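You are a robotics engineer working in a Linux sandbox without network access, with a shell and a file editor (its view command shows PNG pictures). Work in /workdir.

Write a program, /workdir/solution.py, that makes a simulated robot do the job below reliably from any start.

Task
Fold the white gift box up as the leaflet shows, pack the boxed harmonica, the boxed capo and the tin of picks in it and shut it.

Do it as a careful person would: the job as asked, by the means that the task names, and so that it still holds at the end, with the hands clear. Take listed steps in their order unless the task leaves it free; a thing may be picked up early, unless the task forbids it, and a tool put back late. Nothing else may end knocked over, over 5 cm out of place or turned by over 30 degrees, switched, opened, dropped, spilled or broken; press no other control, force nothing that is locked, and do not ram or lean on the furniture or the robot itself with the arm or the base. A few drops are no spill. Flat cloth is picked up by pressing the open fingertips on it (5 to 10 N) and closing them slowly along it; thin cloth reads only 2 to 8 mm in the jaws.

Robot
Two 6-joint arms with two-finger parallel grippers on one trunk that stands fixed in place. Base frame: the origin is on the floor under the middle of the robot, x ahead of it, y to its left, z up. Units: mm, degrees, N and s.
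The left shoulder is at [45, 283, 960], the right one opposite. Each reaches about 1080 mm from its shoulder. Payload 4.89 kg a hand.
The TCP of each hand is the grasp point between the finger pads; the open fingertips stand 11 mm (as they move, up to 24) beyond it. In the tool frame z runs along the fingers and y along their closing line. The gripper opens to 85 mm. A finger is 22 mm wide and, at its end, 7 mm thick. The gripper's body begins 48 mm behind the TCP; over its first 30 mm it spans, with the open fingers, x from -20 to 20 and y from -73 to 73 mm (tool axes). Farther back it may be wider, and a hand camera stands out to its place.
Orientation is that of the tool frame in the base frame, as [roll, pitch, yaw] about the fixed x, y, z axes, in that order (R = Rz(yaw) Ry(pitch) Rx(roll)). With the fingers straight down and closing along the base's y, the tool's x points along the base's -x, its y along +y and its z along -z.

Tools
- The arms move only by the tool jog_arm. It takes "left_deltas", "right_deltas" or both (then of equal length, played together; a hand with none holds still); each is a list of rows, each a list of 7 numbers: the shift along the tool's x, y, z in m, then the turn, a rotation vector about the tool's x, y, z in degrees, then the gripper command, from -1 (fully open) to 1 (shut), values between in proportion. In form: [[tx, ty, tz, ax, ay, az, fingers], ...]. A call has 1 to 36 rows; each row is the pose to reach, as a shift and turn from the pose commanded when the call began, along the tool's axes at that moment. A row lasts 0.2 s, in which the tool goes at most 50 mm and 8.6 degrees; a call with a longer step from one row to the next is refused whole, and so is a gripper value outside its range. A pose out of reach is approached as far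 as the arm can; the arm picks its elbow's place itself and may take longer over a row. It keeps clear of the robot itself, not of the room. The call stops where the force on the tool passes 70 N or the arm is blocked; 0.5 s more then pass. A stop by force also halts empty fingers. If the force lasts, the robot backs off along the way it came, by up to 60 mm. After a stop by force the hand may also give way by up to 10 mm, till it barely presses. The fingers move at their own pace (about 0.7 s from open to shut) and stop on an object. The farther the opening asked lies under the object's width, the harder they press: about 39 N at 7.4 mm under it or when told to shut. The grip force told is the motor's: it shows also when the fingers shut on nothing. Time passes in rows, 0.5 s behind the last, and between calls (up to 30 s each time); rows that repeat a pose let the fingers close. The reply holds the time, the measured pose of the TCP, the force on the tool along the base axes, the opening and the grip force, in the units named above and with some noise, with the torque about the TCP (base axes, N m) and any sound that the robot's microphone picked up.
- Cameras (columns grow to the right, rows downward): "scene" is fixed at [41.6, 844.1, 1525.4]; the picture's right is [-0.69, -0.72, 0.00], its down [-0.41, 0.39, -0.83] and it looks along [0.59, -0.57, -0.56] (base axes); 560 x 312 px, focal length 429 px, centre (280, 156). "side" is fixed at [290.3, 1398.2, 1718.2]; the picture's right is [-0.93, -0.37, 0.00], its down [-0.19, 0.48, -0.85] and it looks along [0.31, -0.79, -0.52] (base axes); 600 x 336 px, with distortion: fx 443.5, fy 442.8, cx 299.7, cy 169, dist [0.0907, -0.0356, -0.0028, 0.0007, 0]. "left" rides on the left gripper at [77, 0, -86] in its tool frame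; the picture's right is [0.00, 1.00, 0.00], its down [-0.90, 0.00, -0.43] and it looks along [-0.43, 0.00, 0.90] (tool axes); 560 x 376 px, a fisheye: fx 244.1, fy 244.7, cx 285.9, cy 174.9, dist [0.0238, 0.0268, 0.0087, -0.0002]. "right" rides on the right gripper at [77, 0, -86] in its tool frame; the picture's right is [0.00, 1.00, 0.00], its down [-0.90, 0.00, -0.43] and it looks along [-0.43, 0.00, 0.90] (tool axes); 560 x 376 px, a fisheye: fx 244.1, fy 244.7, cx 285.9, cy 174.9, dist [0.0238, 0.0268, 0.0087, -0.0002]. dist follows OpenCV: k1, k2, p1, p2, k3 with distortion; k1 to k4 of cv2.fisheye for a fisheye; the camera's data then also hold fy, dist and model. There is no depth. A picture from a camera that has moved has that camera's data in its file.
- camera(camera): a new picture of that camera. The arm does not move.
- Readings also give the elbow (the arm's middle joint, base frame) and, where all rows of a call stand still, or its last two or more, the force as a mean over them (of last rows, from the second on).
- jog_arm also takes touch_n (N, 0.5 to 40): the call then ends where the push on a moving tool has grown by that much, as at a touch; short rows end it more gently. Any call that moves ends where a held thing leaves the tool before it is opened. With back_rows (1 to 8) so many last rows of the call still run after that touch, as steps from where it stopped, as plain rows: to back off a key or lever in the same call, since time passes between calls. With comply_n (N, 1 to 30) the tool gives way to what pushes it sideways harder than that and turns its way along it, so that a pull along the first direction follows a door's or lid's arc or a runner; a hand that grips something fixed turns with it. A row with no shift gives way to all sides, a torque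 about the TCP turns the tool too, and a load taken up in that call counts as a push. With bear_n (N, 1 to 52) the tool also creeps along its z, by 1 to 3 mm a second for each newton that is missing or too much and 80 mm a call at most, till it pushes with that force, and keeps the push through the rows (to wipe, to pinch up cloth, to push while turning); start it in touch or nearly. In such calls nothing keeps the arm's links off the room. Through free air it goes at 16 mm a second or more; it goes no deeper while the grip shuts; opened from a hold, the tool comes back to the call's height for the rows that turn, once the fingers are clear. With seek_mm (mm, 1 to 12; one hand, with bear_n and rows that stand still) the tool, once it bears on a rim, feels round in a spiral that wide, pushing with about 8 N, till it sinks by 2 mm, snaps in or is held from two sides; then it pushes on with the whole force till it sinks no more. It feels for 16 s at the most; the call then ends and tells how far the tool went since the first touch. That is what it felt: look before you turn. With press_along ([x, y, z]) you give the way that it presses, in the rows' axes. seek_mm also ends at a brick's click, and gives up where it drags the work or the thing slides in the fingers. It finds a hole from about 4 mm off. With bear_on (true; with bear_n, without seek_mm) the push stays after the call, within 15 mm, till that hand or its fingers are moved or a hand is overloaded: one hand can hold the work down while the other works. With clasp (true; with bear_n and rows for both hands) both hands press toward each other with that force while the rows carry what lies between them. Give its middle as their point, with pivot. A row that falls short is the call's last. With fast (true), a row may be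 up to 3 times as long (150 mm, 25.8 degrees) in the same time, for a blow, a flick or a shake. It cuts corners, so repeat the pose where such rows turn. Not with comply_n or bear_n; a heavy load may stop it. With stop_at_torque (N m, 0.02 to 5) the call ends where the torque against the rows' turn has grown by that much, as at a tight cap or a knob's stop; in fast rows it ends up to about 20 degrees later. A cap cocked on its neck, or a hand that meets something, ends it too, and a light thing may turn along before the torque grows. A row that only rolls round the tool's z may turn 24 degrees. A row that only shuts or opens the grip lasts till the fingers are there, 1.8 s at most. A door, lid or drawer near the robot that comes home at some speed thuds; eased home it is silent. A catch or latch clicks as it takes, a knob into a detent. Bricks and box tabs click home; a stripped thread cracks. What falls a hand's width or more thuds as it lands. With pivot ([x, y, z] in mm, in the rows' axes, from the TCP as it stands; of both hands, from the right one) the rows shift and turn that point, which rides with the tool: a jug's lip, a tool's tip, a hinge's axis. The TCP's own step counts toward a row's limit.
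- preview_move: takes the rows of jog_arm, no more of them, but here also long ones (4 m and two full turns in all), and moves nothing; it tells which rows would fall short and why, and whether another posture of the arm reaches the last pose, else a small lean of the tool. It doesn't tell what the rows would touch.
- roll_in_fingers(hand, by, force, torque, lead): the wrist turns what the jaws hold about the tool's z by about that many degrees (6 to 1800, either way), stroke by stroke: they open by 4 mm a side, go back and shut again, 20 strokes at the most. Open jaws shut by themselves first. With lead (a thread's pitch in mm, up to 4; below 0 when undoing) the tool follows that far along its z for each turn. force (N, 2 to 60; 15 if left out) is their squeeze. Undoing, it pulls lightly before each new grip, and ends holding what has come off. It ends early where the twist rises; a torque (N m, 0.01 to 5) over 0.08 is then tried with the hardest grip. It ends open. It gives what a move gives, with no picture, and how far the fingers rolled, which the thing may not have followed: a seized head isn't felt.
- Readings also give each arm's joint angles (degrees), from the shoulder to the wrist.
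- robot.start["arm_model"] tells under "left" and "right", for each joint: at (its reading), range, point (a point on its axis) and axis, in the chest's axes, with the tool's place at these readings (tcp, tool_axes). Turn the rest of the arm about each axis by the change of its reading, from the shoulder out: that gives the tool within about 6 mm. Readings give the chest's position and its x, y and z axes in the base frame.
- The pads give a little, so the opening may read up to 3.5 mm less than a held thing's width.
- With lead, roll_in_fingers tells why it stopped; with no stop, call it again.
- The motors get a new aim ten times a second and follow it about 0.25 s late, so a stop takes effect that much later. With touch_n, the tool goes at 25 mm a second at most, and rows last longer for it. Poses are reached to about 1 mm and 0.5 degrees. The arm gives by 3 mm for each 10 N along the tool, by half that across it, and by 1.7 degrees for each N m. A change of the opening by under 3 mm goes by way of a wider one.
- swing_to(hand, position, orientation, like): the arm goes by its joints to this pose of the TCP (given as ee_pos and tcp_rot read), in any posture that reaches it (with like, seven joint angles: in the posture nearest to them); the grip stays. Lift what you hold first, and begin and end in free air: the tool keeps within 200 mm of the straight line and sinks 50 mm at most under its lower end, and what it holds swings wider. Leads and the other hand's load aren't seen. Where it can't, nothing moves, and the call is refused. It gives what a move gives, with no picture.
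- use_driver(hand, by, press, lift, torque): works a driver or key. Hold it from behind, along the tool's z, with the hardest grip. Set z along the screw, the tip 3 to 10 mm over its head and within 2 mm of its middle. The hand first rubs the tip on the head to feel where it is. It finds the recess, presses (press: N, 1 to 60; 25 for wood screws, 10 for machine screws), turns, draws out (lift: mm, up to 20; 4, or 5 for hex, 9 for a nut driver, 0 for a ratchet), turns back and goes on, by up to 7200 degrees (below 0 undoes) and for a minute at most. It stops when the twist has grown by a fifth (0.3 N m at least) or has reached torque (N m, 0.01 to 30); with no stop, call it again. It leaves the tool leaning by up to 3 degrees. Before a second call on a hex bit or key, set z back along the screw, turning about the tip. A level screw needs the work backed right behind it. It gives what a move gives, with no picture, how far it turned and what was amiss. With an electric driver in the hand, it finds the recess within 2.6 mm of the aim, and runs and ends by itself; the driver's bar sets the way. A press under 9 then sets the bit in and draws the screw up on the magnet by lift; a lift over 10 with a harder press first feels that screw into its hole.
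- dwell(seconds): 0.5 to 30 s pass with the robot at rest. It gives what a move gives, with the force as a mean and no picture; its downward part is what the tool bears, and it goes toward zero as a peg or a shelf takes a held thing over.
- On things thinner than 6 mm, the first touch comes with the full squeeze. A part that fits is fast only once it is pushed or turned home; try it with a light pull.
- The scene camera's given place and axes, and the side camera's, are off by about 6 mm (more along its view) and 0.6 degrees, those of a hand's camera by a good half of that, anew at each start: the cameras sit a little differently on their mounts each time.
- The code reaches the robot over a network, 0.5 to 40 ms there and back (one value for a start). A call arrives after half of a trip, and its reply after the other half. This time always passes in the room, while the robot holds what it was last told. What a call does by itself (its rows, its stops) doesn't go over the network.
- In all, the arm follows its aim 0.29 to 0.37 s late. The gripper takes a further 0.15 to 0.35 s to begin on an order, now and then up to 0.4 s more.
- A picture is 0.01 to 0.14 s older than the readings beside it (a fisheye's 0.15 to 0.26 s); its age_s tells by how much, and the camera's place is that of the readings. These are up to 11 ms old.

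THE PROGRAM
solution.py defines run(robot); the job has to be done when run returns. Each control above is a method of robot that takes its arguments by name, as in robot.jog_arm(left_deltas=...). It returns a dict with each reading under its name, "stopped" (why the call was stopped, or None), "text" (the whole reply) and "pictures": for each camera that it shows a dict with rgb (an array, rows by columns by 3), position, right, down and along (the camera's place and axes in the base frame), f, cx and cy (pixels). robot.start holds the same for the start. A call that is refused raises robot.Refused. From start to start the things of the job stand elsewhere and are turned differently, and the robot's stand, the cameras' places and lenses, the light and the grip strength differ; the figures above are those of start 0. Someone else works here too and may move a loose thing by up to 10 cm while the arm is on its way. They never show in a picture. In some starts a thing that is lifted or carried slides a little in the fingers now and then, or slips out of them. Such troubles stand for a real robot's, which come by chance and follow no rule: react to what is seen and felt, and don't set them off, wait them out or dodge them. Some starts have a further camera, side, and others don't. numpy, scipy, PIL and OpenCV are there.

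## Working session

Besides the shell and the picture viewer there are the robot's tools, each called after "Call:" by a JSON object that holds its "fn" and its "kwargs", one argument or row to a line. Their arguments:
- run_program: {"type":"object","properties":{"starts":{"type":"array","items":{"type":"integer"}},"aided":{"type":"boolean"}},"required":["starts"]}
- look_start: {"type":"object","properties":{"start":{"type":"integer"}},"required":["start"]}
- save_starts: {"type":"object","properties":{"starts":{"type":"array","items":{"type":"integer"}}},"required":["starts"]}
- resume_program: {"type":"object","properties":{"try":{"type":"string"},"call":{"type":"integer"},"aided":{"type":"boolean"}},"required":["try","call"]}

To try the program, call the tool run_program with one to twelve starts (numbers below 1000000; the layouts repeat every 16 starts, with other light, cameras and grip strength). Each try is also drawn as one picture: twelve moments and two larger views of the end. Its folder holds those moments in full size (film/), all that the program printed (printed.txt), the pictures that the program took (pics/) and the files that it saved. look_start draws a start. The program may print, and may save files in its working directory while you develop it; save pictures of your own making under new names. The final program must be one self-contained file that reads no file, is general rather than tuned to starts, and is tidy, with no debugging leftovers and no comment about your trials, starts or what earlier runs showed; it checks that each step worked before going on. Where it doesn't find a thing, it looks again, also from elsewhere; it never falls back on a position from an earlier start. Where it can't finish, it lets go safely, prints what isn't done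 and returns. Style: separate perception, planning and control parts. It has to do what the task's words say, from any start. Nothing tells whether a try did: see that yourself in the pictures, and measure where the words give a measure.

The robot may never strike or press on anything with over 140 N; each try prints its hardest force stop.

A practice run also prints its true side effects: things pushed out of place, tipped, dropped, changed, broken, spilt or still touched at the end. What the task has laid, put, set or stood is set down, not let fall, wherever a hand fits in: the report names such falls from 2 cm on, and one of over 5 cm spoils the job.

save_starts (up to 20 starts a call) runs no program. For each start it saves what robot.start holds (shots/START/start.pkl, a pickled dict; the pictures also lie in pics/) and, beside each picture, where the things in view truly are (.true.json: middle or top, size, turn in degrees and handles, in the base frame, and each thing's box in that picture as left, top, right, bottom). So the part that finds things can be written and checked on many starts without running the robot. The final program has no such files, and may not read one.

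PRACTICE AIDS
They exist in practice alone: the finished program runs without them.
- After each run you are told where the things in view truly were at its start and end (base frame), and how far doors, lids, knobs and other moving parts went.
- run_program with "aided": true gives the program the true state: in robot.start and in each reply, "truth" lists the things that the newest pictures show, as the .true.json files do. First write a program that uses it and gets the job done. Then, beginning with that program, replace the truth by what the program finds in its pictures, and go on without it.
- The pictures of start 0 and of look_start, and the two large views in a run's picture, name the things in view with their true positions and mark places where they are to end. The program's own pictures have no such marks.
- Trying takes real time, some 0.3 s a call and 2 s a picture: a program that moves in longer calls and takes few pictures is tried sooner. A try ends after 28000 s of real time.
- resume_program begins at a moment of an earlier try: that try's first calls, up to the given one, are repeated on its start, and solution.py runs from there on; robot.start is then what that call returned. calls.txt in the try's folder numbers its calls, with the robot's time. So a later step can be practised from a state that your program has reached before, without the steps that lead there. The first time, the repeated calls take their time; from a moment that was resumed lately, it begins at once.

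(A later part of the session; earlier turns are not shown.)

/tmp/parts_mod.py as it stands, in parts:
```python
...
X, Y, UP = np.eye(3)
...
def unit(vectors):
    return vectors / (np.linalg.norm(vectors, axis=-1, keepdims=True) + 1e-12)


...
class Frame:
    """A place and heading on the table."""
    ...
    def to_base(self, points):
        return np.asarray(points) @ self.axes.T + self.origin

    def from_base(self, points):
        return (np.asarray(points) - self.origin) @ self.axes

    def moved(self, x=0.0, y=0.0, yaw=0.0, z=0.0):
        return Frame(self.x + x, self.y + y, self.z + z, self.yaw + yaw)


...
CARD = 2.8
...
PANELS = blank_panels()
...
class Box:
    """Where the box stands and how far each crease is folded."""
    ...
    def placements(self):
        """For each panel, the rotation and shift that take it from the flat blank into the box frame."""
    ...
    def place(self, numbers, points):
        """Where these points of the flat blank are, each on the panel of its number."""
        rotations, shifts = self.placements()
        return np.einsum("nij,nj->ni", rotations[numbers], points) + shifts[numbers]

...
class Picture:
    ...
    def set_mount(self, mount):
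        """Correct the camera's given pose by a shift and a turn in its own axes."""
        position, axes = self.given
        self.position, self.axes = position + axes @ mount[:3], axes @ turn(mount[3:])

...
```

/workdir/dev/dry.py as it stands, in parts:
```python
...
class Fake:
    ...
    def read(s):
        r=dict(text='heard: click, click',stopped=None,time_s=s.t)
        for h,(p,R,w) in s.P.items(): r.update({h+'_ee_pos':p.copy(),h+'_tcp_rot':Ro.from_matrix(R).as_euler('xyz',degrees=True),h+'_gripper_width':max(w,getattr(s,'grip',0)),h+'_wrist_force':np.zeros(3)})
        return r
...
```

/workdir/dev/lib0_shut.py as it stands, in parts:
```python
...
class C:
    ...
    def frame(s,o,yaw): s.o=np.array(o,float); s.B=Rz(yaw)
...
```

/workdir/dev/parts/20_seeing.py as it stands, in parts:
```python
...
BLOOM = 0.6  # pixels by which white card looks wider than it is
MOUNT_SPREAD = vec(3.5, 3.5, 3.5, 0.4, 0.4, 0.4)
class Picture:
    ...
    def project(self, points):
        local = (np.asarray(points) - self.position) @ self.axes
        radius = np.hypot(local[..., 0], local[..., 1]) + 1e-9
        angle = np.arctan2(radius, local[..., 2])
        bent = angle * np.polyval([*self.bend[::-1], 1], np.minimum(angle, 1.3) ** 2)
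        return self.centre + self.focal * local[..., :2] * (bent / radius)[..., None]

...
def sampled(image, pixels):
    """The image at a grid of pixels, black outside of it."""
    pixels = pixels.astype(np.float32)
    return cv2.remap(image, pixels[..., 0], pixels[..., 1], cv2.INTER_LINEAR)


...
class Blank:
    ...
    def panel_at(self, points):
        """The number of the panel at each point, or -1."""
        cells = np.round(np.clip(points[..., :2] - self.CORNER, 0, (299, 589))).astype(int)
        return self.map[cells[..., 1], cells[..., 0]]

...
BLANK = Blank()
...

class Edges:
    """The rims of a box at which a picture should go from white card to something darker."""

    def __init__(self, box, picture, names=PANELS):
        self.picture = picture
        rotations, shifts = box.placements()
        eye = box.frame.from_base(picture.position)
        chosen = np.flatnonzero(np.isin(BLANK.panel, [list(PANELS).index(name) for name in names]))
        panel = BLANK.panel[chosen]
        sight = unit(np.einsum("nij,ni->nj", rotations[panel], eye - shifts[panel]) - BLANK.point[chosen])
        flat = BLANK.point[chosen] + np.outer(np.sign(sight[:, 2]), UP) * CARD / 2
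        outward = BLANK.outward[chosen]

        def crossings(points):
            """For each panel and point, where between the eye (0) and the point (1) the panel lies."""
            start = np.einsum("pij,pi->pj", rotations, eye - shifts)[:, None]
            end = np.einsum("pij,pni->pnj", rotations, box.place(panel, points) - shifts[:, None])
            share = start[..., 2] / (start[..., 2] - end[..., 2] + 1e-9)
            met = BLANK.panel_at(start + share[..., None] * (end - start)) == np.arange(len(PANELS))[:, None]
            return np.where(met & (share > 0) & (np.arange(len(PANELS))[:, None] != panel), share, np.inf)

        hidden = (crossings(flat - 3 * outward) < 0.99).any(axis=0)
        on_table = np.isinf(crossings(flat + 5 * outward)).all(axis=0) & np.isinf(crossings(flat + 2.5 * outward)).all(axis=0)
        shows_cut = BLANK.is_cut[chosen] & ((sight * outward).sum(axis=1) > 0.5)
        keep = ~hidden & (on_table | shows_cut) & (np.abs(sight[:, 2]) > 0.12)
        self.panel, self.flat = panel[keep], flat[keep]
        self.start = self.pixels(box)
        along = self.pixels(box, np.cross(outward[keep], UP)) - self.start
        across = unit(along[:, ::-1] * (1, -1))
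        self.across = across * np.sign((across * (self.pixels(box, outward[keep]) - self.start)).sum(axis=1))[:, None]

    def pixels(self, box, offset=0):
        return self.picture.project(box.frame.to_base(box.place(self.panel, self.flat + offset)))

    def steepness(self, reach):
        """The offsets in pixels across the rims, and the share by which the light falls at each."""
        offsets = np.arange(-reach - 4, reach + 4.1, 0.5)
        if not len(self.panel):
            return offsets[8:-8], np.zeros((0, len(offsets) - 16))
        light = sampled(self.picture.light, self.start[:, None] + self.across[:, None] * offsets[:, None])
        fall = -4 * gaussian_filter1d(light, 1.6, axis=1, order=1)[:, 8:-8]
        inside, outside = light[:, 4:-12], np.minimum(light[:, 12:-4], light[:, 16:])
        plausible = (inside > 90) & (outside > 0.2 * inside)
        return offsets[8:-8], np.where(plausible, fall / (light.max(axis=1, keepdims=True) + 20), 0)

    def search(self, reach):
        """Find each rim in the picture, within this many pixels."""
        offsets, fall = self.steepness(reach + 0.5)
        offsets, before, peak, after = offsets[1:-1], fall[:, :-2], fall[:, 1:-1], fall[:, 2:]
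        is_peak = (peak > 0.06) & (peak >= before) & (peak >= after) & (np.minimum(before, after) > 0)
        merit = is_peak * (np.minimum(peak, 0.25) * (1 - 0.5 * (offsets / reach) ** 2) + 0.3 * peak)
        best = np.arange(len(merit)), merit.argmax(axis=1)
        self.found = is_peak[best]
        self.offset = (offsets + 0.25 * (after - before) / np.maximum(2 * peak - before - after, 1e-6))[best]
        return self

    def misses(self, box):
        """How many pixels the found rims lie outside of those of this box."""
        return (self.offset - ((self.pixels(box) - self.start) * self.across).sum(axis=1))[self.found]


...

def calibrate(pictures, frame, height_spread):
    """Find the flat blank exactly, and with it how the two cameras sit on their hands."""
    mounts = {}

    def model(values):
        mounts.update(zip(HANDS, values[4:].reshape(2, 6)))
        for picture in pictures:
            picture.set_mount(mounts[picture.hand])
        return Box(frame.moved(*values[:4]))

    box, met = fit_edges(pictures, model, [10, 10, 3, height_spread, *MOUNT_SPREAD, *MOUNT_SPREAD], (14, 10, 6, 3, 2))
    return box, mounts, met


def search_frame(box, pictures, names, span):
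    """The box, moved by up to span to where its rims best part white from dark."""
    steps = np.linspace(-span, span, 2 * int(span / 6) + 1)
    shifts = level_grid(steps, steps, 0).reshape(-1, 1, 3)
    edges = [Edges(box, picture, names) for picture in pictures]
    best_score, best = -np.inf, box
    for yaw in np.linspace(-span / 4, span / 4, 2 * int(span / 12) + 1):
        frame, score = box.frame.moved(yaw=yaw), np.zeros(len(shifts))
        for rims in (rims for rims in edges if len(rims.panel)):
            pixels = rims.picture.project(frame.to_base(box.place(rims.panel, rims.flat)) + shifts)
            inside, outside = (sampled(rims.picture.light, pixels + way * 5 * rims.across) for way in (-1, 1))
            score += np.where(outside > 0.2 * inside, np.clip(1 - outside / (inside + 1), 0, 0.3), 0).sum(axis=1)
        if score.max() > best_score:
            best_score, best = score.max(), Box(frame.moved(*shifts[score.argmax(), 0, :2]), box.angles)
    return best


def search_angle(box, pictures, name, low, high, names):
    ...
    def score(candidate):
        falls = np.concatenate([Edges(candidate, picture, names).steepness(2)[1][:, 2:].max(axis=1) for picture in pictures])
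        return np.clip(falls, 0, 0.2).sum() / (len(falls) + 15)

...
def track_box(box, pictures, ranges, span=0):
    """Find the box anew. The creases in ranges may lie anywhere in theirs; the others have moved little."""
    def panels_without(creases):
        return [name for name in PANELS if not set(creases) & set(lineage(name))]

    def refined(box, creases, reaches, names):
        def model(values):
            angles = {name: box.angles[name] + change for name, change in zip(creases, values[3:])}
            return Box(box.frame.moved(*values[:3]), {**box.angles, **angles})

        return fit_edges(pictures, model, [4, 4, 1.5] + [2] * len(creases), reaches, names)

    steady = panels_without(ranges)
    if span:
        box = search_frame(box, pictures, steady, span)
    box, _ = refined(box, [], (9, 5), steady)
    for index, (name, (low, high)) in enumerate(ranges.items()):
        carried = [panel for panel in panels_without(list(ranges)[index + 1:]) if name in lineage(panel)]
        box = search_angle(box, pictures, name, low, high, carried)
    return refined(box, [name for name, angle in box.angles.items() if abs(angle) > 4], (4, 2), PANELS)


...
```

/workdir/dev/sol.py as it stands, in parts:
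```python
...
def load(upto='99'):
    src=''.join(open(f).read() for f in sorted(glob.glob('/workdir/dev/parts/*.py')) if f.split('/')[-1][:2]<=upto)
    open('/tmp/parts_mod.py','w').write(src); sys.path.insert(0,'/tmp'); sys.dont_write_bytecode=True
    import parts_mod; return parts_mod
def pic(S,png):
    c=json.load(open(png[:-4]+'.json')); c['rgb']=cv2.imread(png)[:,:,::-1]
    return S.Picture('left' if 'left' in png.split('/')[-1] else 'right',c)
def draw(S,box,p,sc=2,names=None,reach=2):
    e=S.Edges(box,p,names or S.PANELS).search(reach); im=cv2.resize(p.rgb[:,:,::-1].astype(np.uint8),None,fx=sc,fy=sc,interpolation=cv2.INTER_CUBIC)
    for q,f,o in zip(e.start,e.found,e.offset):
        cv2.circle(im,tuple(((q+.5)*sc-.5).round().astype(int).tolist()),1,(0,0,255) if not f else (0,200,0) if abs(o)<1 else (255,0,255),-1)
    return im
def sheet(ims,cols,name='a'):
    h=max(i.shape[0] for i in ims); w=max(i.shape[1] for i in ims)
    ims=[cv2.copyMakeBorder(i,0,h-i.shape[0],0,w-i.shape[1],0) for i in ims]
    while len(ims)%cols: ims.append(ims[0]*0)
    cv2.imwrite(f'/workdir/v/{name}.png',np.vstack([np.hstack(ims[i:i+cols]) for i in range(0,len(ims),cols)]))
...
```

```bash
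cd /workdir; d=$(ls -d runs/* | tail -1); echo $d; cut -c1-170 $d/log.txt
```

```text
runs/042_start13
== 3 the front ears
  #61 235.9 r [ 129.9 -107.1   61.5] F[-0.2 -0.4  0.1] w0
  #62 238.6 r [ 130.  -107.8   10.9] F[-0.4 -0.4 -0.4] w0
  #63 242.5 r [ 55.  -55.8   8. ] F[-0.2 -0.4  0.3] w0
  #64 244.4 r [  57.3 -111.2    7.3] F[-0.8  0.1  0. ] w0
  #65 248.5 r [ -0.8 -79.7 160.4] F[-0.2 -0.1  0.2] w85
LOOK #67 (669.7 -123.1 -0.6) err(-0.3 -0.1 0.4) [210] fbe=-12/-15 ffe=81/81 fs=85/85 nbe=-12/-18 nfe=-18/-18 ns=89/88
  #68 252.8 r [-132.6 -108.5   61.4] F[ 0.3 -0.2  0.5] w0
  #69 255.5 r [-133.6 -107.4   11.9] F[ 0.6 -0.1  0.8] w0
  #70 259.4 r [-57.8 -55.2   7. ] F[ 0.7 -0.   0. ] w0
  #71 261.3 r [ -59.2 -110.9    8.5] F[-0.2 -1.   0.1] w0
  #72 265.4 r [ -0.7 -78.8 160.3] F[0.1 0.  0.2] w85
LOOK #74 (669.6 -123.1 -0.6) err(-0.4 -0.1 0.4) [202] fbe=-11/-15 ffe=81/81 fs=85/85 nbe=-12/-18 nfe=85/85 ns=86/85
== 4 the front wall
  #75 268.3 r [  -1.3 -213.1   13.4] F[0.6 0.2 0.2] w0
  #76 269.9 r [  -1.  -210.8   -0.1] F[-1.2 -0.5  2.6] w0 stopped in row 5 (right hand): TOUCH
  #77 271.4 r [  -0.7 -207.4    0.2] F[ -0.5 -15.4   1.2] w0
  #78 273.0 r [  -0.8 -207.2    2. ] F[ -1.4 -14.   -0.1] w0
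  #79 274.5 r [  -0.5 -207.     5.9] F[ -0.8 -13.8   0.3] w0
  #80 276.0 r [  -0.5 -205.9   11.1] F[ -0.9 -12.9   0.7] w0
  #81 277.5 r [  -0.6 -204.7   17.6] F[ -0.4 -13.    1.9] w0
  #82 279.0 r [  -0.6 -202.6   23.4] F[ -0.3 -12.4   2.1] w0
  #83 280.5 r [  -0.4 -199.2   28.6] F[  0.1 -12.    3.1] w0
  #84 282.0 r [  -0.3 -195.1   34.6] F[ -1.8 -12.1   5.5] w0
  #85 283.5 r [  -0.4 -189.2   40.7] F[-0.2 -9.5  6.2] w0
  #86 284.6 r [  -1.  -214.     9.6] F[ 0.3 -0.2 -0.2] w0
  #87 287.9 r [  -0.7 -211.7    1.8] F[-0.8 -0.1  0. ] w0
  #88 290.2 r [   0.2 -125.5   71. ] F[-1.4 -3.3  0.3] w0
  #89 291.7 r [   0.3 -147.3   69.5] F[-0.4 -2.4  1.2] w44
  #90 294.0 r [  0.2 -76.1  62.3] F[ 0.9 -0.4  2.2] w44
  #91 295.9 r [  0.7 -65.9  34.5] F[-0.1  0.1  2.8] w44
  #92 297.8 r [ -0.5 -65.9   6.4] F[0.3 2.7 1.8] w44
  #93 299.5 r [ -0.8 -66.4   5.7] F[1.2 7.  0. ] w41
  #94 300.8 r [ -0.6 -67.3   5.2] F[-0.  13.5  0.1] w40
  #95 302.8 r [ -0.7 -70.2   4.5] F[ 1.2 17.6 -1. ] w38
  #96 304.8 r [ -1.3 -75.    3.4] F[ 2.3 17.7 -5. ] w31
  #97 306.3 r [ -1.3 -82.7   4.1] F[-0.1  5.2 -3.1] w15
  #98 308.4 r [ -1.2 -85.    4.1] F[ 0.4 -5.8 -2.3] w9
  #99 310.7 r [ -1.1 -83.8   4.8] F[-0.2  1.5 -0.4] w13
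  #100 314.3 r [  1.1 -82.   28.6] F[-2.9 -0.   0. ] w14
  #101 315.6 r [  1.1 -82.5  23. ] F[ 1.1 -0.4  5.1] w13
  #102 317.9 r [  1.5 -83.1  21.9] F[-1.3 -3.5  3.6] w12
  #103 319.4 r [  1.2 -84.   20.1] F[-3.7 -6.3  9.1] w9
  #104 320.9 r [  1.3 -83.9  20. ] F[-3.7 -8.  15. ] w9
  #105 323.1 r [  1.  -84.   14.3] F[-1.4 -7.1 17.5] w10 stopped in row 4 (right hand): the held thing left the tool
  #106 324.6 r [  1.2 -84.1  14.6] F[ 1.6 -7.2 21.3] w9
  #107 326.1 r [  1.3 -84.1  14.5] F[-0.3 -4.7 30.5] w9
  #108 327.6 r [  1.3 -84.1  14.2] F[-0.5 -4.6 37.2] w9
  #109 329.1 r [  1.2 -83.9  12.7] F[-0.2 -5.1 44.5] w10 heard: click, click
  #110 330.1 r [  1.  -83.8  12.7] F[ 4.5 -4.7  0. ] w10
  #111 332.4 r [  1.1 -83.6  13.3] F[-0.5 -1.4  2.2] w30
  #112 333.5 r [ -0.3 -82.6  89.9] F[-0.3 -0.  -0.1] w30
  #113 337.2 r [  0.2 -78.3 160.2] F[-0.  -0.1  0. ] w85
LOOK #115 (669.4 -124.2 -1.0) err(-1.6 -0.2 0.0) [126] fbe=-11/-15 ffe=81/90 fs=85/89 fw=91/90 iw=100/98 nbe=-12/-18 nfe=85/90 ns=90/89 wt=79/81
== 5 the back ears
  #116 339.2 l [-0.9 30.8 28.5] F[ 0.4 -0.1  0. ] w0
  #117 341.9 l [ -0.4 164.  161.5] F[0.  0.9 0.2] w86
  #118 345.4 r [ -1.5 -23.6  23. ] F[ 0.4  0.1 -0.2] w0
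  #119 347.2 r [ -0.2 -23.1   8.4] F[0.  0.  0.1] w0 stopped in row 6 (right hand): TOUCH
  #120 351.3 r [ -0.1 -23.3   7.5] F[-5.5  0.1 23. ] w0
  #121 355.2 l [-131.7  106.    62.2] F[ 1.2 -0.3 -0.7] w0
  #122 357.9 l [-131.9  107.1   10.8] F[-0.3 -0.6  0.5] w0
  #123 361.9 l [-55.8  53.7  10.1] F[0.6 0.  0. ] w0
  #124 363.8 l [-57.5 109.8   9.3] F[ 0.2 -0.1 -0.2] w0
  #125 367.9 l [ -0.4  79.1 161.9] F[ 0.2  0.  -0.2] w85
LOOK #127 (669.4 -124.2 -1.0) err(-0.6 -1.2 0.0) [71, 35, 27] fbe=-11/-15 ffe=81/90 fs=85/89 fw=90/90 iw=100/98 nbe=-12/85 nfe=85/90 ns=90/89 wt=79/81
  #128 372.3 l [-39.9  78.1 187.2] F[-0.5  0.1  0.3] w85
LOOK #130 (669.4 -124.2 -1.0) err(-0.6 -1.2 0.0) [82, 83, 83] fbe=-11/-15 ffe=81/90 fs=85/89 fw=90/90 iw=100/98 nbe=-12/85 nfe=85/90 ns=90/89 wt=79/81
  #131 377.4 l [ -0.1 128.1 211.8] F[-0.1  0.   0.2] w85
LOOK #133 (669.1 -123.9 -0.8) err(-0.9 -0.9 0.2) [129] fbe=-12/-15 ffe=81/90 fs=85/89 fw=91/90 iw=100/98 nbe=-28/85 nfe=85/90 ns=91/89 wt=78/81
  #134 381.8 l [-130.9  106.7   59.7] F[ 0.5 -0.4  0.3] w0
  #135 384.5 l [-131.7  106.2   10. ] F[ 0.4 -0.5 -0.6] w0
  #136 390.4 l [-54.8  54.1   8.4] F[0.5 0.3 0. ] w0
  #137 392.3 l [-57.1 108.4   8.5] F[-0.1  0.3  0.6] w0
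  #138 396.4 l [  0.9  79.7 162.2] F[ 0.2  0.3 -0.1] w85
LOOK #140 (669.9 -123.7 -0.8) err(-0.1 -0.7 0.2) [100] fbe=-12/-15 ffe=81/90 fs=85/89 fw=90/90 iw=100/98 nbe=-22/92 nfe=85/90 ns=90/89 wt=78/81
  #141 400.9 l [-130.1  106.1   61.5] F[ 0.4 -0.1  0.2] w0
  #142 403.6 l [-130.7  107.5   10.3] F[0.1 0.3 0. ] w0
  #143 411.5 l [-53.4  54.2   9.4] F[0.5 0.1 0.1] w0
  #144 413.4 l [-59.3 111.1   6.3] F[-0.   0.4  1. ] w0
  #145 417.6 l [ -2.   81.1 159. ] F[ 0.1 -0.1  0.3] w85
LOOK #147 (669.9 -123.7 -0.8) err(-1.1 -0.7 0.2) [64, 37, 33] fbe=-12/-15 ffe=81/90 fs=85/89 fw=90/90 iw=100/98 nbe=-22/92 nfe=85/90 ns=90/89 wt=78/81
  #148 421.9 l [-42.4  81.5 184.2] F[-0.4  0.2  0.1] w85
LOOK #150 (670.7 -123.5 -0.5) err(-0.3 -0.5 0.5) [99] fbe=-12/-15 ffe=81/90 fs=86/89 fw=92/90 iw=101/98 nbe=4/92 nfe=85/90 ns=89/89 wt=78/81
  #151 426.3 l [-135.2  108.2   58.7] F[-0.2 -0.7  0.2] w0
  #152 429.0 l [-134.5  107.9    9.9] F[-0.3 -0.8 -0.4] w0
  #153 437.0 l [-58.7  56.7   7.1] F[ 0.6  0.2 -0.1] w0
  #154 439.7 l [-58.7  56.7   7.1] F[ 0.7 -0.1 -0.1] w0
  #155 441.6 l [-58.9 110.5   7.2] F[-1.5 -0.1 -0.7] w0
  #156 445.7 l [ -2.1  80.7 159.7] F[ 0.3 -0.2 -0.1] w85
LOOK #158 (670.7 -123.5 -0.5) err(-0.3 -0.5 0.5) [87, 43, 44] fbe=-12/-15 ffe=81/90 fs=86/89 fw=92/90 iw=101/98 nbe=4/97 nfe=85/90 ns=89/89 wt=78/81
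  #159 449.8 l [-41.7  80.  183.6] F[-0.3  0.2  0.2] w85
LOOK #161 (670.7 -123.5 -0.5) err(-0.3 -0.5 0.5) [77, 77, 63] fbe=-12/-15 ffe=81/90 fs=86/89 fw=92/90 iw=101/98 nbe=4/97 nfe=85/90 ns=89/89 wt=78/81
  #162 453.9 l [ -1.3 130.5 209.4] F[0.2 0.3 0.4] w85
LOOK #164 (671.6 -123.5 -0.4) err(0.6 -0.5 0.6) [103] fbe=-13/-15 ffe=81/90 fs=86/89 fw=92/90 iw=101/98 nbe=4/97 nfe=85/90 ns=89/89 wt=77/81
Traceback (most recent call last):
  File "solution.py", line 1613, in run
    _say('== %d %s'%(i,name)); step(B); done.append('%d:%.0fs'%(i,S.t))
                               ~~~~^^^
  File "solution.py", line 1294, in fold_back_ears
    fold_ear(bench, "left", side, BACK)
    ~~~~~~~~^^^^^^^^^^^^^^^^^^^^^^^^^^^
  File "solution.py", line 1214, in fold_ear
    raise Unfinished(f"the {name} does not stay in")
<run_path>.Unfinished: the near back ear does not stay in
```

```bash
cd /workdir && cat >> dev/sol.py <<'E'
def fits(S,run):
    """the recorded track_box calls of a run, with pictures and the true box"""
    d=glob.glob('/workdir/runs/'+run)[0]; F=pickle.load(open(d+'/fits.pkl','rb')); out=[]
    J=[(f,json.load(open(f))['position']) for f in sorted(glob.glob(d+'/pics/*.json')) if ('left' in f[-12:] or 'right' in f[-12:]) and 'true' not in f]
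    at=0; last=None; full={}
    for f in F:
        if f['n']!=last:
            P=[]
            for h,pos in f['views']:
                i=next(i for i in range(at,len(J)) if h in J[i][0][-12:] and np.abs(np.subtract(J[i][1],pos)).max()<.01); at=i+1
                p=pic(S,J[i][0][:-5]+'.png'); p.set_mount(f['mounts'][h]); p.cast=f['casts'][h]; p.file=J[i][0].split('/')[-1][:-5]; P.append(p)
            last=f['n']; T=f['truth']
            full.update({n[15:].replace('left','near').replace('right','far').replace('lid wing','wing').replace('lid flap','flap'):t['now'] for n,t in T.items() if 'now' in t})
            b=T.get('white gift box'); tb=S.Box(S.Frame(*b['centre'][:2],740,b['yaw']),dict(full)) if b else None
            out.append(dict(n=f['n'],P=P,box=S.Box(S.Frame(*f['frame']),f['angles']),ranges=f['ranges'],true=tb,run=run))
    return out
E
cat > /tmp/t8.py <<'E'
import sys; sys.path.insert(0,'/workdir/dev')
from sol import *
S=load()
F=fits(S,'042_start13'); ims=[]
for f in F:
    if f['n'] in (115,127,133):
        for p in f['P']: ims.append(draw(S,f['true'],p,1.6))
sheet(ims,2)
E
python3 /tmp/t8.py
```

```text
(no output)
```

View /workdir/v/a.png

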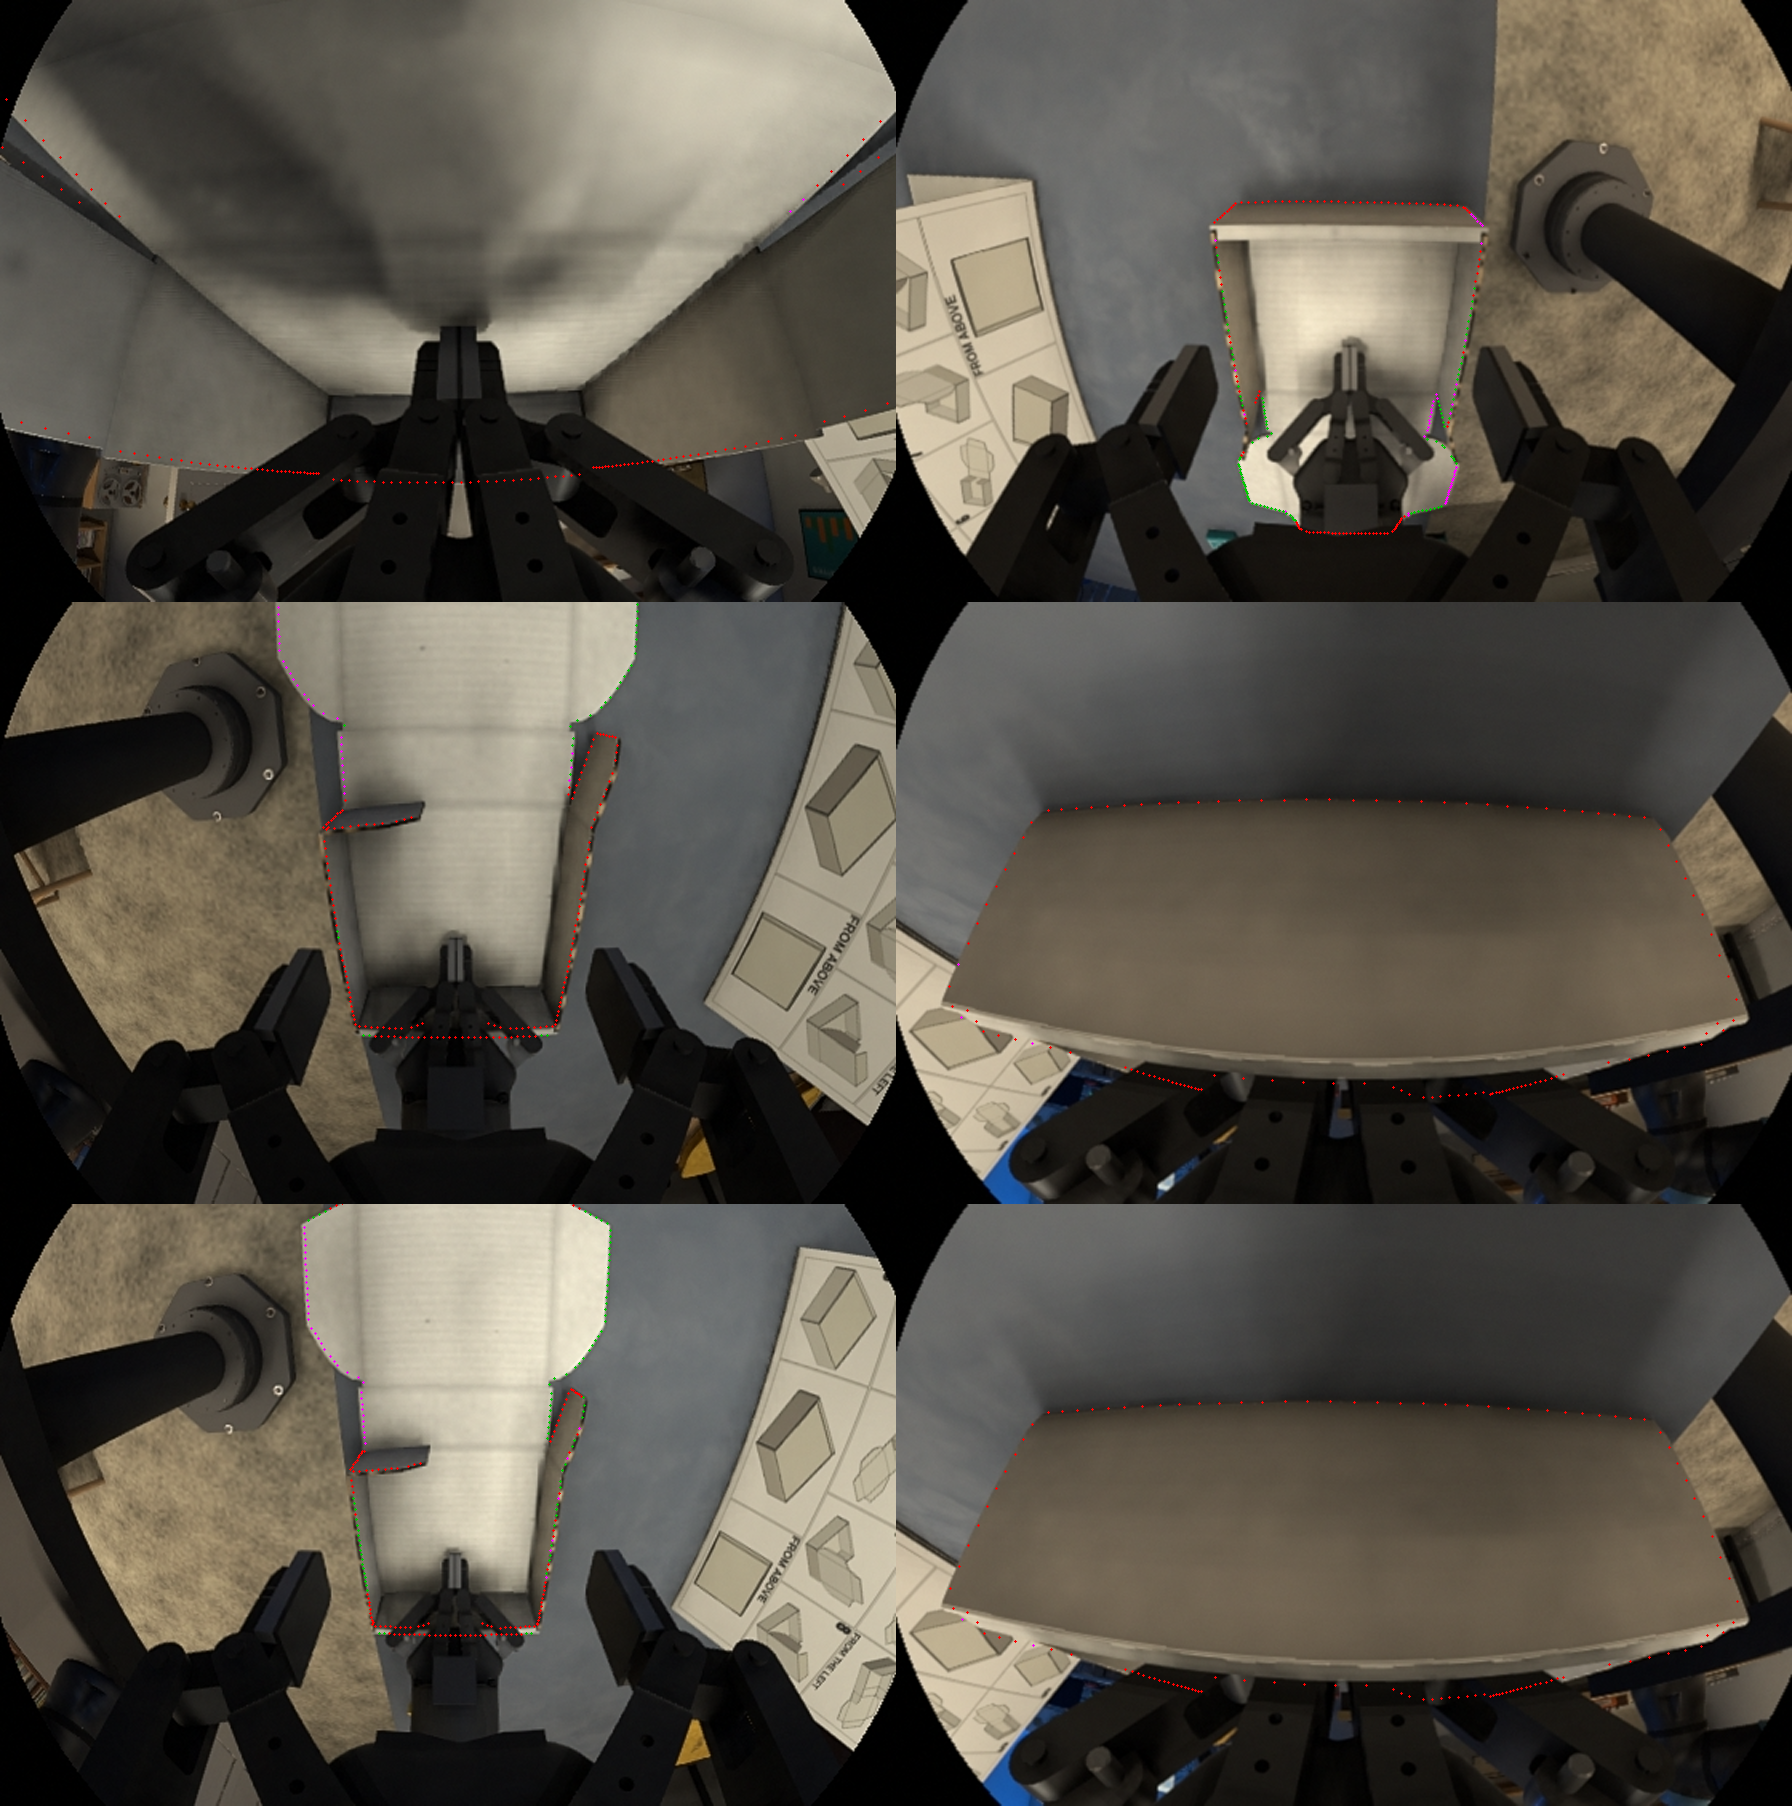

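```bash
cd /workdir && cp dev/parts/20_seeing.py dev/old/20_seeing_v1.py && python3 - <<'E'
p='dev/parts/20_seeing.py'; s=open(p).read()
a=s.index('class Edges:'); b=s.index('def calibrate')
s=s[:a]+'''class Edges:
    """The rims of a box that a picture should show.

    Card that faces up is lighter than standing card or the table. So each rim has a polarity:
    1 where the light falls across it, -1 where it rises, 0 where only the colour may change.
    """

    def __init__(self, box, picture, names=PANELS):
        self.picture = picture
        rotations, shifts = box.placements()
        eyes = np.einsum("pij,pi->pj", rotations, box.frame.from_base(picture.position) - shifts)
        faces = np.vstack([rotations[:, :, 2] * np.sign(eyes[:, 2:]), np.zeros(3)])  # the last is the background
        chosen = np.flatnonzero(np.isin(BLANK.panel, [list(PANELS).index(name) for name in names]))
        panel, outward, is_cut = BLANK.panel[chosen], BLANK.outward[chosen], BLANK.is_cut[chosen]
        sight = unit(eyes[panel] - BLANK.point[chosen])
        to_face = np.outer(np.sign(sight[:, 2]), UP) * CARD / 2
        aside = unit(np.cross(np.cross(UP, outward), sight)) * np.sign(sight[:, 2:])

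        def first_met(points):
            """The first other panel on the line of sight through each point, and whether it lies before the point."""
            ends = np.einsum("pij,pni->pnj", rotations, box.place(panel, points) - shifts[:, None])
            share = eyes[:, 2:] / (eyes[:, 2:] - ends[..., 2] + 1e-9)
            numbers = np.arange(len(PANELS))[:, None]
            met = BLANK.panel_at(eyes[:, None] + share[..., None] * (ends - eyes[:, None])) == numbers
            share = np.where(met & (share > 0) & (numbers != panel), share, np.inf)
            return np.where(np.isinf(share.min(axis=0)), -1, share.argmin(axis=0)), share.min(axis=0) < 0.99

        rim = BLANK.point[chosen] + to_face
        hidden = first_met(rim - 3 * outward - aside)[1]
        next_to, beyond = (first_met(rim + distance * aside)[0] for distance in (3, 6))
        contrast = np.maximum(faces[panel, 2], 0) - np.maximum(faces[beyond, 2], 0)
        polarity = np.sign(contrast) * (np.abs(contrast) > 0.45)
        shows_cut = (sight * outward).sum(axis=1) > 0
        rim -= 2 * to_face * (shows_cut & is_cut & (polarity < 1))[:, None]
        rim -= CARD / 2 * outward * (~is_cut & (beyond >= 0) & (sight[:, 2] > 0))[:, None]
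        distinct = (next_to == beyond) & ((faces[panel] * faces[beyond]).sum(axis=1) < 0.8)
        keep = ~hidden & distinct & (np.abs(sight[:, 2]) > 0.1)
        self.panel, self.flat, self.polarity = panel[keep], rim[keep], polarity[keep]
        self.start = self.pixels(box)
        along = self.pixels(box, np.cross(outward[keep], UP)) - self.start
        across = unit(along[:, ::-1] * (1, -1))
        self.across = across * np.sign((across * (self.pixels(box, aside[keep]) - self.start)).sum(axis=1))[:, None]

    def pixels(self, box, offset=0):
        return self.picture.project(box.frame.to_base(box.place(self.panel, self.flat + offset)))

    def steepness(self, reach):
        """The offsets in pixels across the rims, and how sharply the picture changes at each; 0 on the black hands."""
        offsets = np.arange(-reach - 4, reach + 4.1, 0.5)
        if not len(self.panel):
            return offsets[8:-8], np.zeros((0, len(offsets) - 16))
        colours = sampled(self.picture.rgb, self.start[:, None] + self.across[:, None] * offsets[:, None])
        light, polarity = colours.mean(axis=2), self.polarity[:, None]
        fall, tint = (-4 * gaussian_filter1d(channel, 1.6, axis=1, order=1)[:, 8:-8]
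                      for channel in (light, colours[..., 0] - colours[..., 2]))
        sides = np.array([np.minimum(light[:, :-16], light[:, 4:-12]), np.minimum(light[:, 12:-4], light[:, 16:])])
        plausible = (sides.min(axis=0) > np.maximum(0.2 * sides.max(axis=0), 36)) & (sides.max(axis=0) > 55 + 35 * np.abs(polarity))
        change = np.where(polarity == 0, np.hypot(fall, 1.5 * tint), polarity * fall)
        return offsets[8:-8], plausible * (np.maximum(change, 0) / (light.max(axis=1, keepdims=True) + 20) + 1e-3)

    def search(self, reach):
        """Find each rim in the picture, within this many pixels."""
        offsets, steep = self.steepness(reach + 0.5)
        offsets, before, peak, after = offsets[1:-1], steep[:, :-2], steep[:, 1:-1], steep[:, 2:]
        is_peak = (peak > 0.06) & (peak >= before) & (peak >= after) & (np.minimum(before, after) > 0)
        merit = is_peak * (np.minimum(peak, 0.25) * (1 - 0.5 * (offsets / reach) ** 2) + 0.3 * peak)
        best = np.arange(len(merit)), merit.argmax(axis=1)
        self.found, self.in_view = is_peak[best], (peak > 0).any(axis=1)
        self.offset = (offsets + 0.25 * (after - before) / np.maximum(2 * peak - before - after, 1e-6))[best]
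        return self

    def misses(self, box, bloom):
        """How many pixels the found rims lie outside of those of this box."""
        return (self.offset - bloom * self.polarity - ((self.pixels(box) - self.start) * self.across).sum(axis=1))[self.found]


@dataclass
class Fit:
    """A box as fitted, the number of rim points that it meets, and their share of those in view."""

    box: Box
    met: int
    share: float


def fit_edges(pictures, model, spread, reaches, names=PANELS):
    """Fit model(values) -> box to the pictures; the values are expected within about spread of zero."""
    spread = np.append(spread, 0.25)
    values = np.zeros(len(spread))
    for reach in reaches:
        box = model(values[:-1])
        edges = [Edges(box, picture, names).search(reach) for picture in pictures]
        weights = np.concatenate([np.where(rims.polarity[rims.found], 0.5, 0.3) for rims in edges])

        def misses(trial):
            box = model(trial[:-1])
            return np.concatenate([rims.misses(box, BLOOM + trial[-1]) for rims in edges])

        def cost(trial):
            off = misses(trial) / (0.25 + reach / 8)
            return np.concatenate([weights * np.sign(off) * np.sqrt(np.log1p(off ** 2)), trial / spread])

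        values = least_squares(cost, values, x_scale=spread, max_nfev=15).x
    met = int((np.abs(misses(values)) < 1.2).sum())
    return Fit(model(values[:-1]), met, met / (sum(rims.in_view.sum() for rims in edges) + 1))


'''+s[b:]
s=s.replace('''    box, met = fit_edges(pictures, model, [10, 10, 3, height_spread, *MOUNT_SPREAD, *MOUNT_SPREAD], (14, 10, 6, 3, 2))
    return box, mounts, met''','''    return fit_edges(pictures, model, [10, 10, 3, height_spread, *MOUNT_SPREAD, *MOUNT_SPREAD], (14, 10, 6, 3, 2)), mounts''')
s=s.replace('''            score += np.where(outside > 0.2 * inside, np.clip(1 - outside / (inside + 1), 0, 0.3), 0).sum(axis=1)''','''            fall = rims.polarity * (inside - outside) / (np.maximum(inside, outside) + 1)
            score += np.where(fall < 0.78, np.clip(fall, 0, 0.3), 0).sum(axis=1)''')
s=s.replace("for way in (-1, 1))\n            fall","for way in (-1, 1))\n            fall").replace("way * 5 * rims.across","way * 4 * rims.across")
s=s.replace("steepness(2)[1][:, 2:].max(axis=1)","steepness(1.5)[1].max(axis=1)")
s=s.replace("    box, _ = refined(box, [], (9, 5), steady)","    box = refined(box, [], (9, 5), steady).box")
open(p,'w').write(s)
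E
cat > dev/tfit.py <<'E'
# replays the recorded looks of runs with the present perception
import sys; sys.path.insert(0,'/workdir/dev')
from sol import *; import time
S=load(); ab=lambda n:''.join(w[0] for w in n.split())
show=[a[1:] for a in sys.argv[1:] if a[0]=='@']; ims=[]
for run in [d.split('/')[-1] for a in sys.argv[1:] if a[0]!='@' for d in sorted(glob.glob('/workdir/runs/'+a+'*'))]:
  for f in fits(S,run):
    t=f['true']
    if t is None or not (f['box'].angles or f['ranges']) and not show: continue
    if show and str(f['n']) not in show: continue
    prior=S.Box(f['box'].frame,{**{k:(t.angles.get(k,v) if abs(t.angles.get(k,v)-v)>12 else v) for k,v in f['box'].angles.items()},**{k:0 for k in f['ranges']}})
    P=f['P']; t0=time.time(); r=S.track_box(prior,P,f['ranges']); b=r.box
    wrong=S.track_box(S.Box(prior.frame.moved(25,18,6),prior.angles),P,f['ranges'])
    print(run[4:],f['n'],'err %.1f %.1f %.1f'%(b.frame.x-t.frame.x,b.frame.y-t.frame.y,b.frame.yaw-t.frame.yaw),'met',r.met,'%.2f'%r.share,'(wrong %d %.2f off %.0f)'%(wrong.met,wrong.share,np.linalg.norm(wrong.box.frame.origin-t.frame.origin)),
      *['%s%s=%.0f/%.0f'%('*'*(k in f['ranges']),ab(k),v,t.angles.get(k,np.nan)) for k,v in b.angles.items() if k in f['ranges'] or abs(v-t.angles.get(k,v))>4])
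    if show: ims+=[draw(S,b,p,1.5) for p in P]
if ims: sheet(ims,2)
E
python3 dev/tfit.py 041 042
```

```text
start0 112 err 1.8 -1.4 -0.3 met 402 0.75 (wrong 80 0.15 off 21) *ns=91/89 *nfe=-23/-20 *nbe=0/-20
start0 131 err 1.2 -1.6 -0.1 met 377 0.58 (wrong 93 0.14 off 24) *fs=88/87 *ffe=-13/-12 *fbe=-11/-12
start13 41 err 0.9 -0.2 0.0 met 413 0.75 (wrong 109 0.20 off 18) *ns=90/89 *nfe=-18/-18 *nbe=2/-18
start13 60 err 0.4 -0.5 0.5 met 394 0.57 (wrong 114 0.18 off 20) nbe=-12/-18 *fs=88/88 *ffe=-16/-15 *fbe=2/-15
start3 79 err 1.3 -1.5 -0.3 met 392 0.76 (wrong 69 0.14 off 24) *ns=92/90 *nfe=-23/-24 *nbe=4/-24
start3 98 err 1.4 -0.7 0.2 met 392 0.59 (wrong 107 0.16 off 21) nbe=-30/-24 *fs=88/87 *ffe=-13/-13 *fbe=4/-13
start13 67 err 0.4 -0.5 0.5 met 492 0.74 (wrong 106 0.17 off 24) nbe=-12/-18 *ffe=83/81
start13 74 err 0.4 -0.6 0.4 met 477 0.72 (wrong 96 0.17 off 26) *nfe=86/85 nbe=-12/-18
start13 115 err -5.3 0.8 -0.7 met 304 0.51 (wrong 127 0.23 off 22) nfe=84/90 nbe=-13/-18 fs=83/89 ffe=81/90 *fw=89/90
start13 127 err -4.7 -0.4 -0.9 met 137 0.41 (wrong 47 0.15 off 22) nfe=85/90 *nbe=2/85 fs=84/89 ffe=81/90
start13 130 err 1.1 -0.5 0.7 met 190 0.50 (wrong 67 0.18 off 30) nfe=85/90 *nbe=84/85 ffe=81/90
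start13 133 err -2.2 -0.8 -0.2 met 222 0.49 (wrong 90 0.20 off 17) nfe=85/90 *nbe=86/85 ffe=81/90 fbe=-11/-15
start13 140 err 1.6 -0.3 0.7 met 181 0.48 (wrong 62 0.16 off 23) nfe=85/90 *nbe=93/92 ffe=82/90
start13 147 err -5.7 -0.1 -1.0 met 142 0.43 (wrong 45 0.15 off 24) nfe=85/90 *nbe=2/92 fs=84/89 ffe=82/90
start13 150 err -5.4 -0.5 -0.7 met 165 0.45 (wrong 59 0.16 off 30) nfe=85/90 *nbe=93/92 fs=84/89 ffe=81/90
start13 158 err 1.2 -0.7 0.8 met 166 0.49 (wrong 61 0.17 off 24) nfe=85/90 *nbe=-2/97 ffe=81/90
start13 161 err 1.0 -0.5 0.8 met 188 0.52 (wrong 57 0.16 off 31) nfe=85/90 *nbe=95/97 ffe=82/90
start13 164 err 0.1 -0.8 0.5 met 205 0.52 (wrong 59 0.17 off 19) nfe=85/90 *nbe=96/97 ffe=81/90
```

```bash
cd /workdir && sed -i "s/    P=f\['P'\]; t0/    P=[p for p in f['P'] if p.position[2]>900]; t0/" dev/tfit.py && python3 dev/tfit.py 041 042; python3 dev/tfit.py 042 @127 @158 @115 @74 >/dev/null
```

```text
start0 112 err 1.6 -1.5 -0.3 met 263 0.81 (wrong 56 0.17 off 27) *ns=91/89 *nfe=-23/-20 *nbe=-10/-20
start0 131 err 1.1 -1.4 0.0 met 265 0.63 (wrong 77 0.19 off 23) *fs=91/87 *ffe=-14/-12 *fbe=-8/-12
start13 41 err 0.9 -0.2 0.0 met 285 0.80 (wrong 72 0.21 off 22) *ns=90/89 *nfe=-19/-18 *nbe=-40/-18
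start13 60 err 0.5 -0.5 0.6 met 300 0.69 (wrong 108 0.25 off 20) nbe=-12/-18 *fs=89/88 *ffe=-15/-15 *fbe=-2/-15
start3 79 err 1.1 -1.3 -0.2 met 285 0.82 (wrong 68 0.20 off 24) *ns=92/90 *nfe=-23/-24 *nbe=-28/-24
start3 98 err 1.0 -0.7 0.3 met 302 0.66 (wrong 110 0.25 off 20) nbe=-31/-24 *fs=88/87 *ffe=-13/-13 *fbe=-2/-13
start13 67 err 0.5 -0.4 0.5 met 342 0.78 (wrong 100 0.23 off 24) nbe=-12/-18 *ffe=83/81
start13 74 err -0.7 -0.4 0.3 met 352 0.76 (wrong 81 0.18 off 26) *nfe=86/85 nbe=-12/-18
start13 115 err 0.7 0.6 0.5 met 291 0.70 (wrong 107 0.26 off 21) nfe=84/90 nbe=-12/-18 ffe=80/90 *fw=90/90
start13 127 err -4.7 -0.8 -0.8 met 130 0.52 (wrong 45 0.22 off 22) nfe=85/90 *nbe=2/85 fs=84/89 ffe=81/90
start13 130 err 1.1 -0.6 0.7 met 170 0.54 (wrong 51 0.19 off 30) nfe=85/90 *nbe=84/85 ffe=81/90
start13 133 err -3.6 -1.4 -0.5 met 228 0.59 (wrong 88 0.24 off 16) nfe=85/90 *nbe=86/85 fs=84/89 ffe=81/90 fbe=-11/-15
start13 140 err -4.4 -0.6 -0.8 met 144 0.46 (wrong 46 0.16 off 25) ns=93/89 nfe=85/90 *nbe=0/92 fs=84/89 ffe=81/90
start13 147 err -5.5 -0.8 -1.0 met 121 0.48 (wrong 26 0.14 off 24) nfe=85/90 *nbe=2/92 ffe=81/90
start13 150 err -5.4 -0.7 -0.7 met 154 0.49 (wrong 47 0.17 off 32) nfe=85/90 *nbe=93/92 fs=84/89 ffe=81/90
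start13 158 err -4.8 -0.5 -0.7 met 145 0.49 (wrong 39 0.16 off 25) nfe=85/90 *nbe=2/97 ffe=81/90
start13 161 err 1.1 -0.5 0.8 met 160 0.54 (wrong 39 0.15 off 32) nfe=85/90 *nbe=95/97 ffe=81/90
start13 164 err -4.5 0.3 -0.6 met 169 0.55 (wrong 44 0.17 off 19) nfe=85/90 *nbe=-2/97 fs=84/89 ffe=81/90
```

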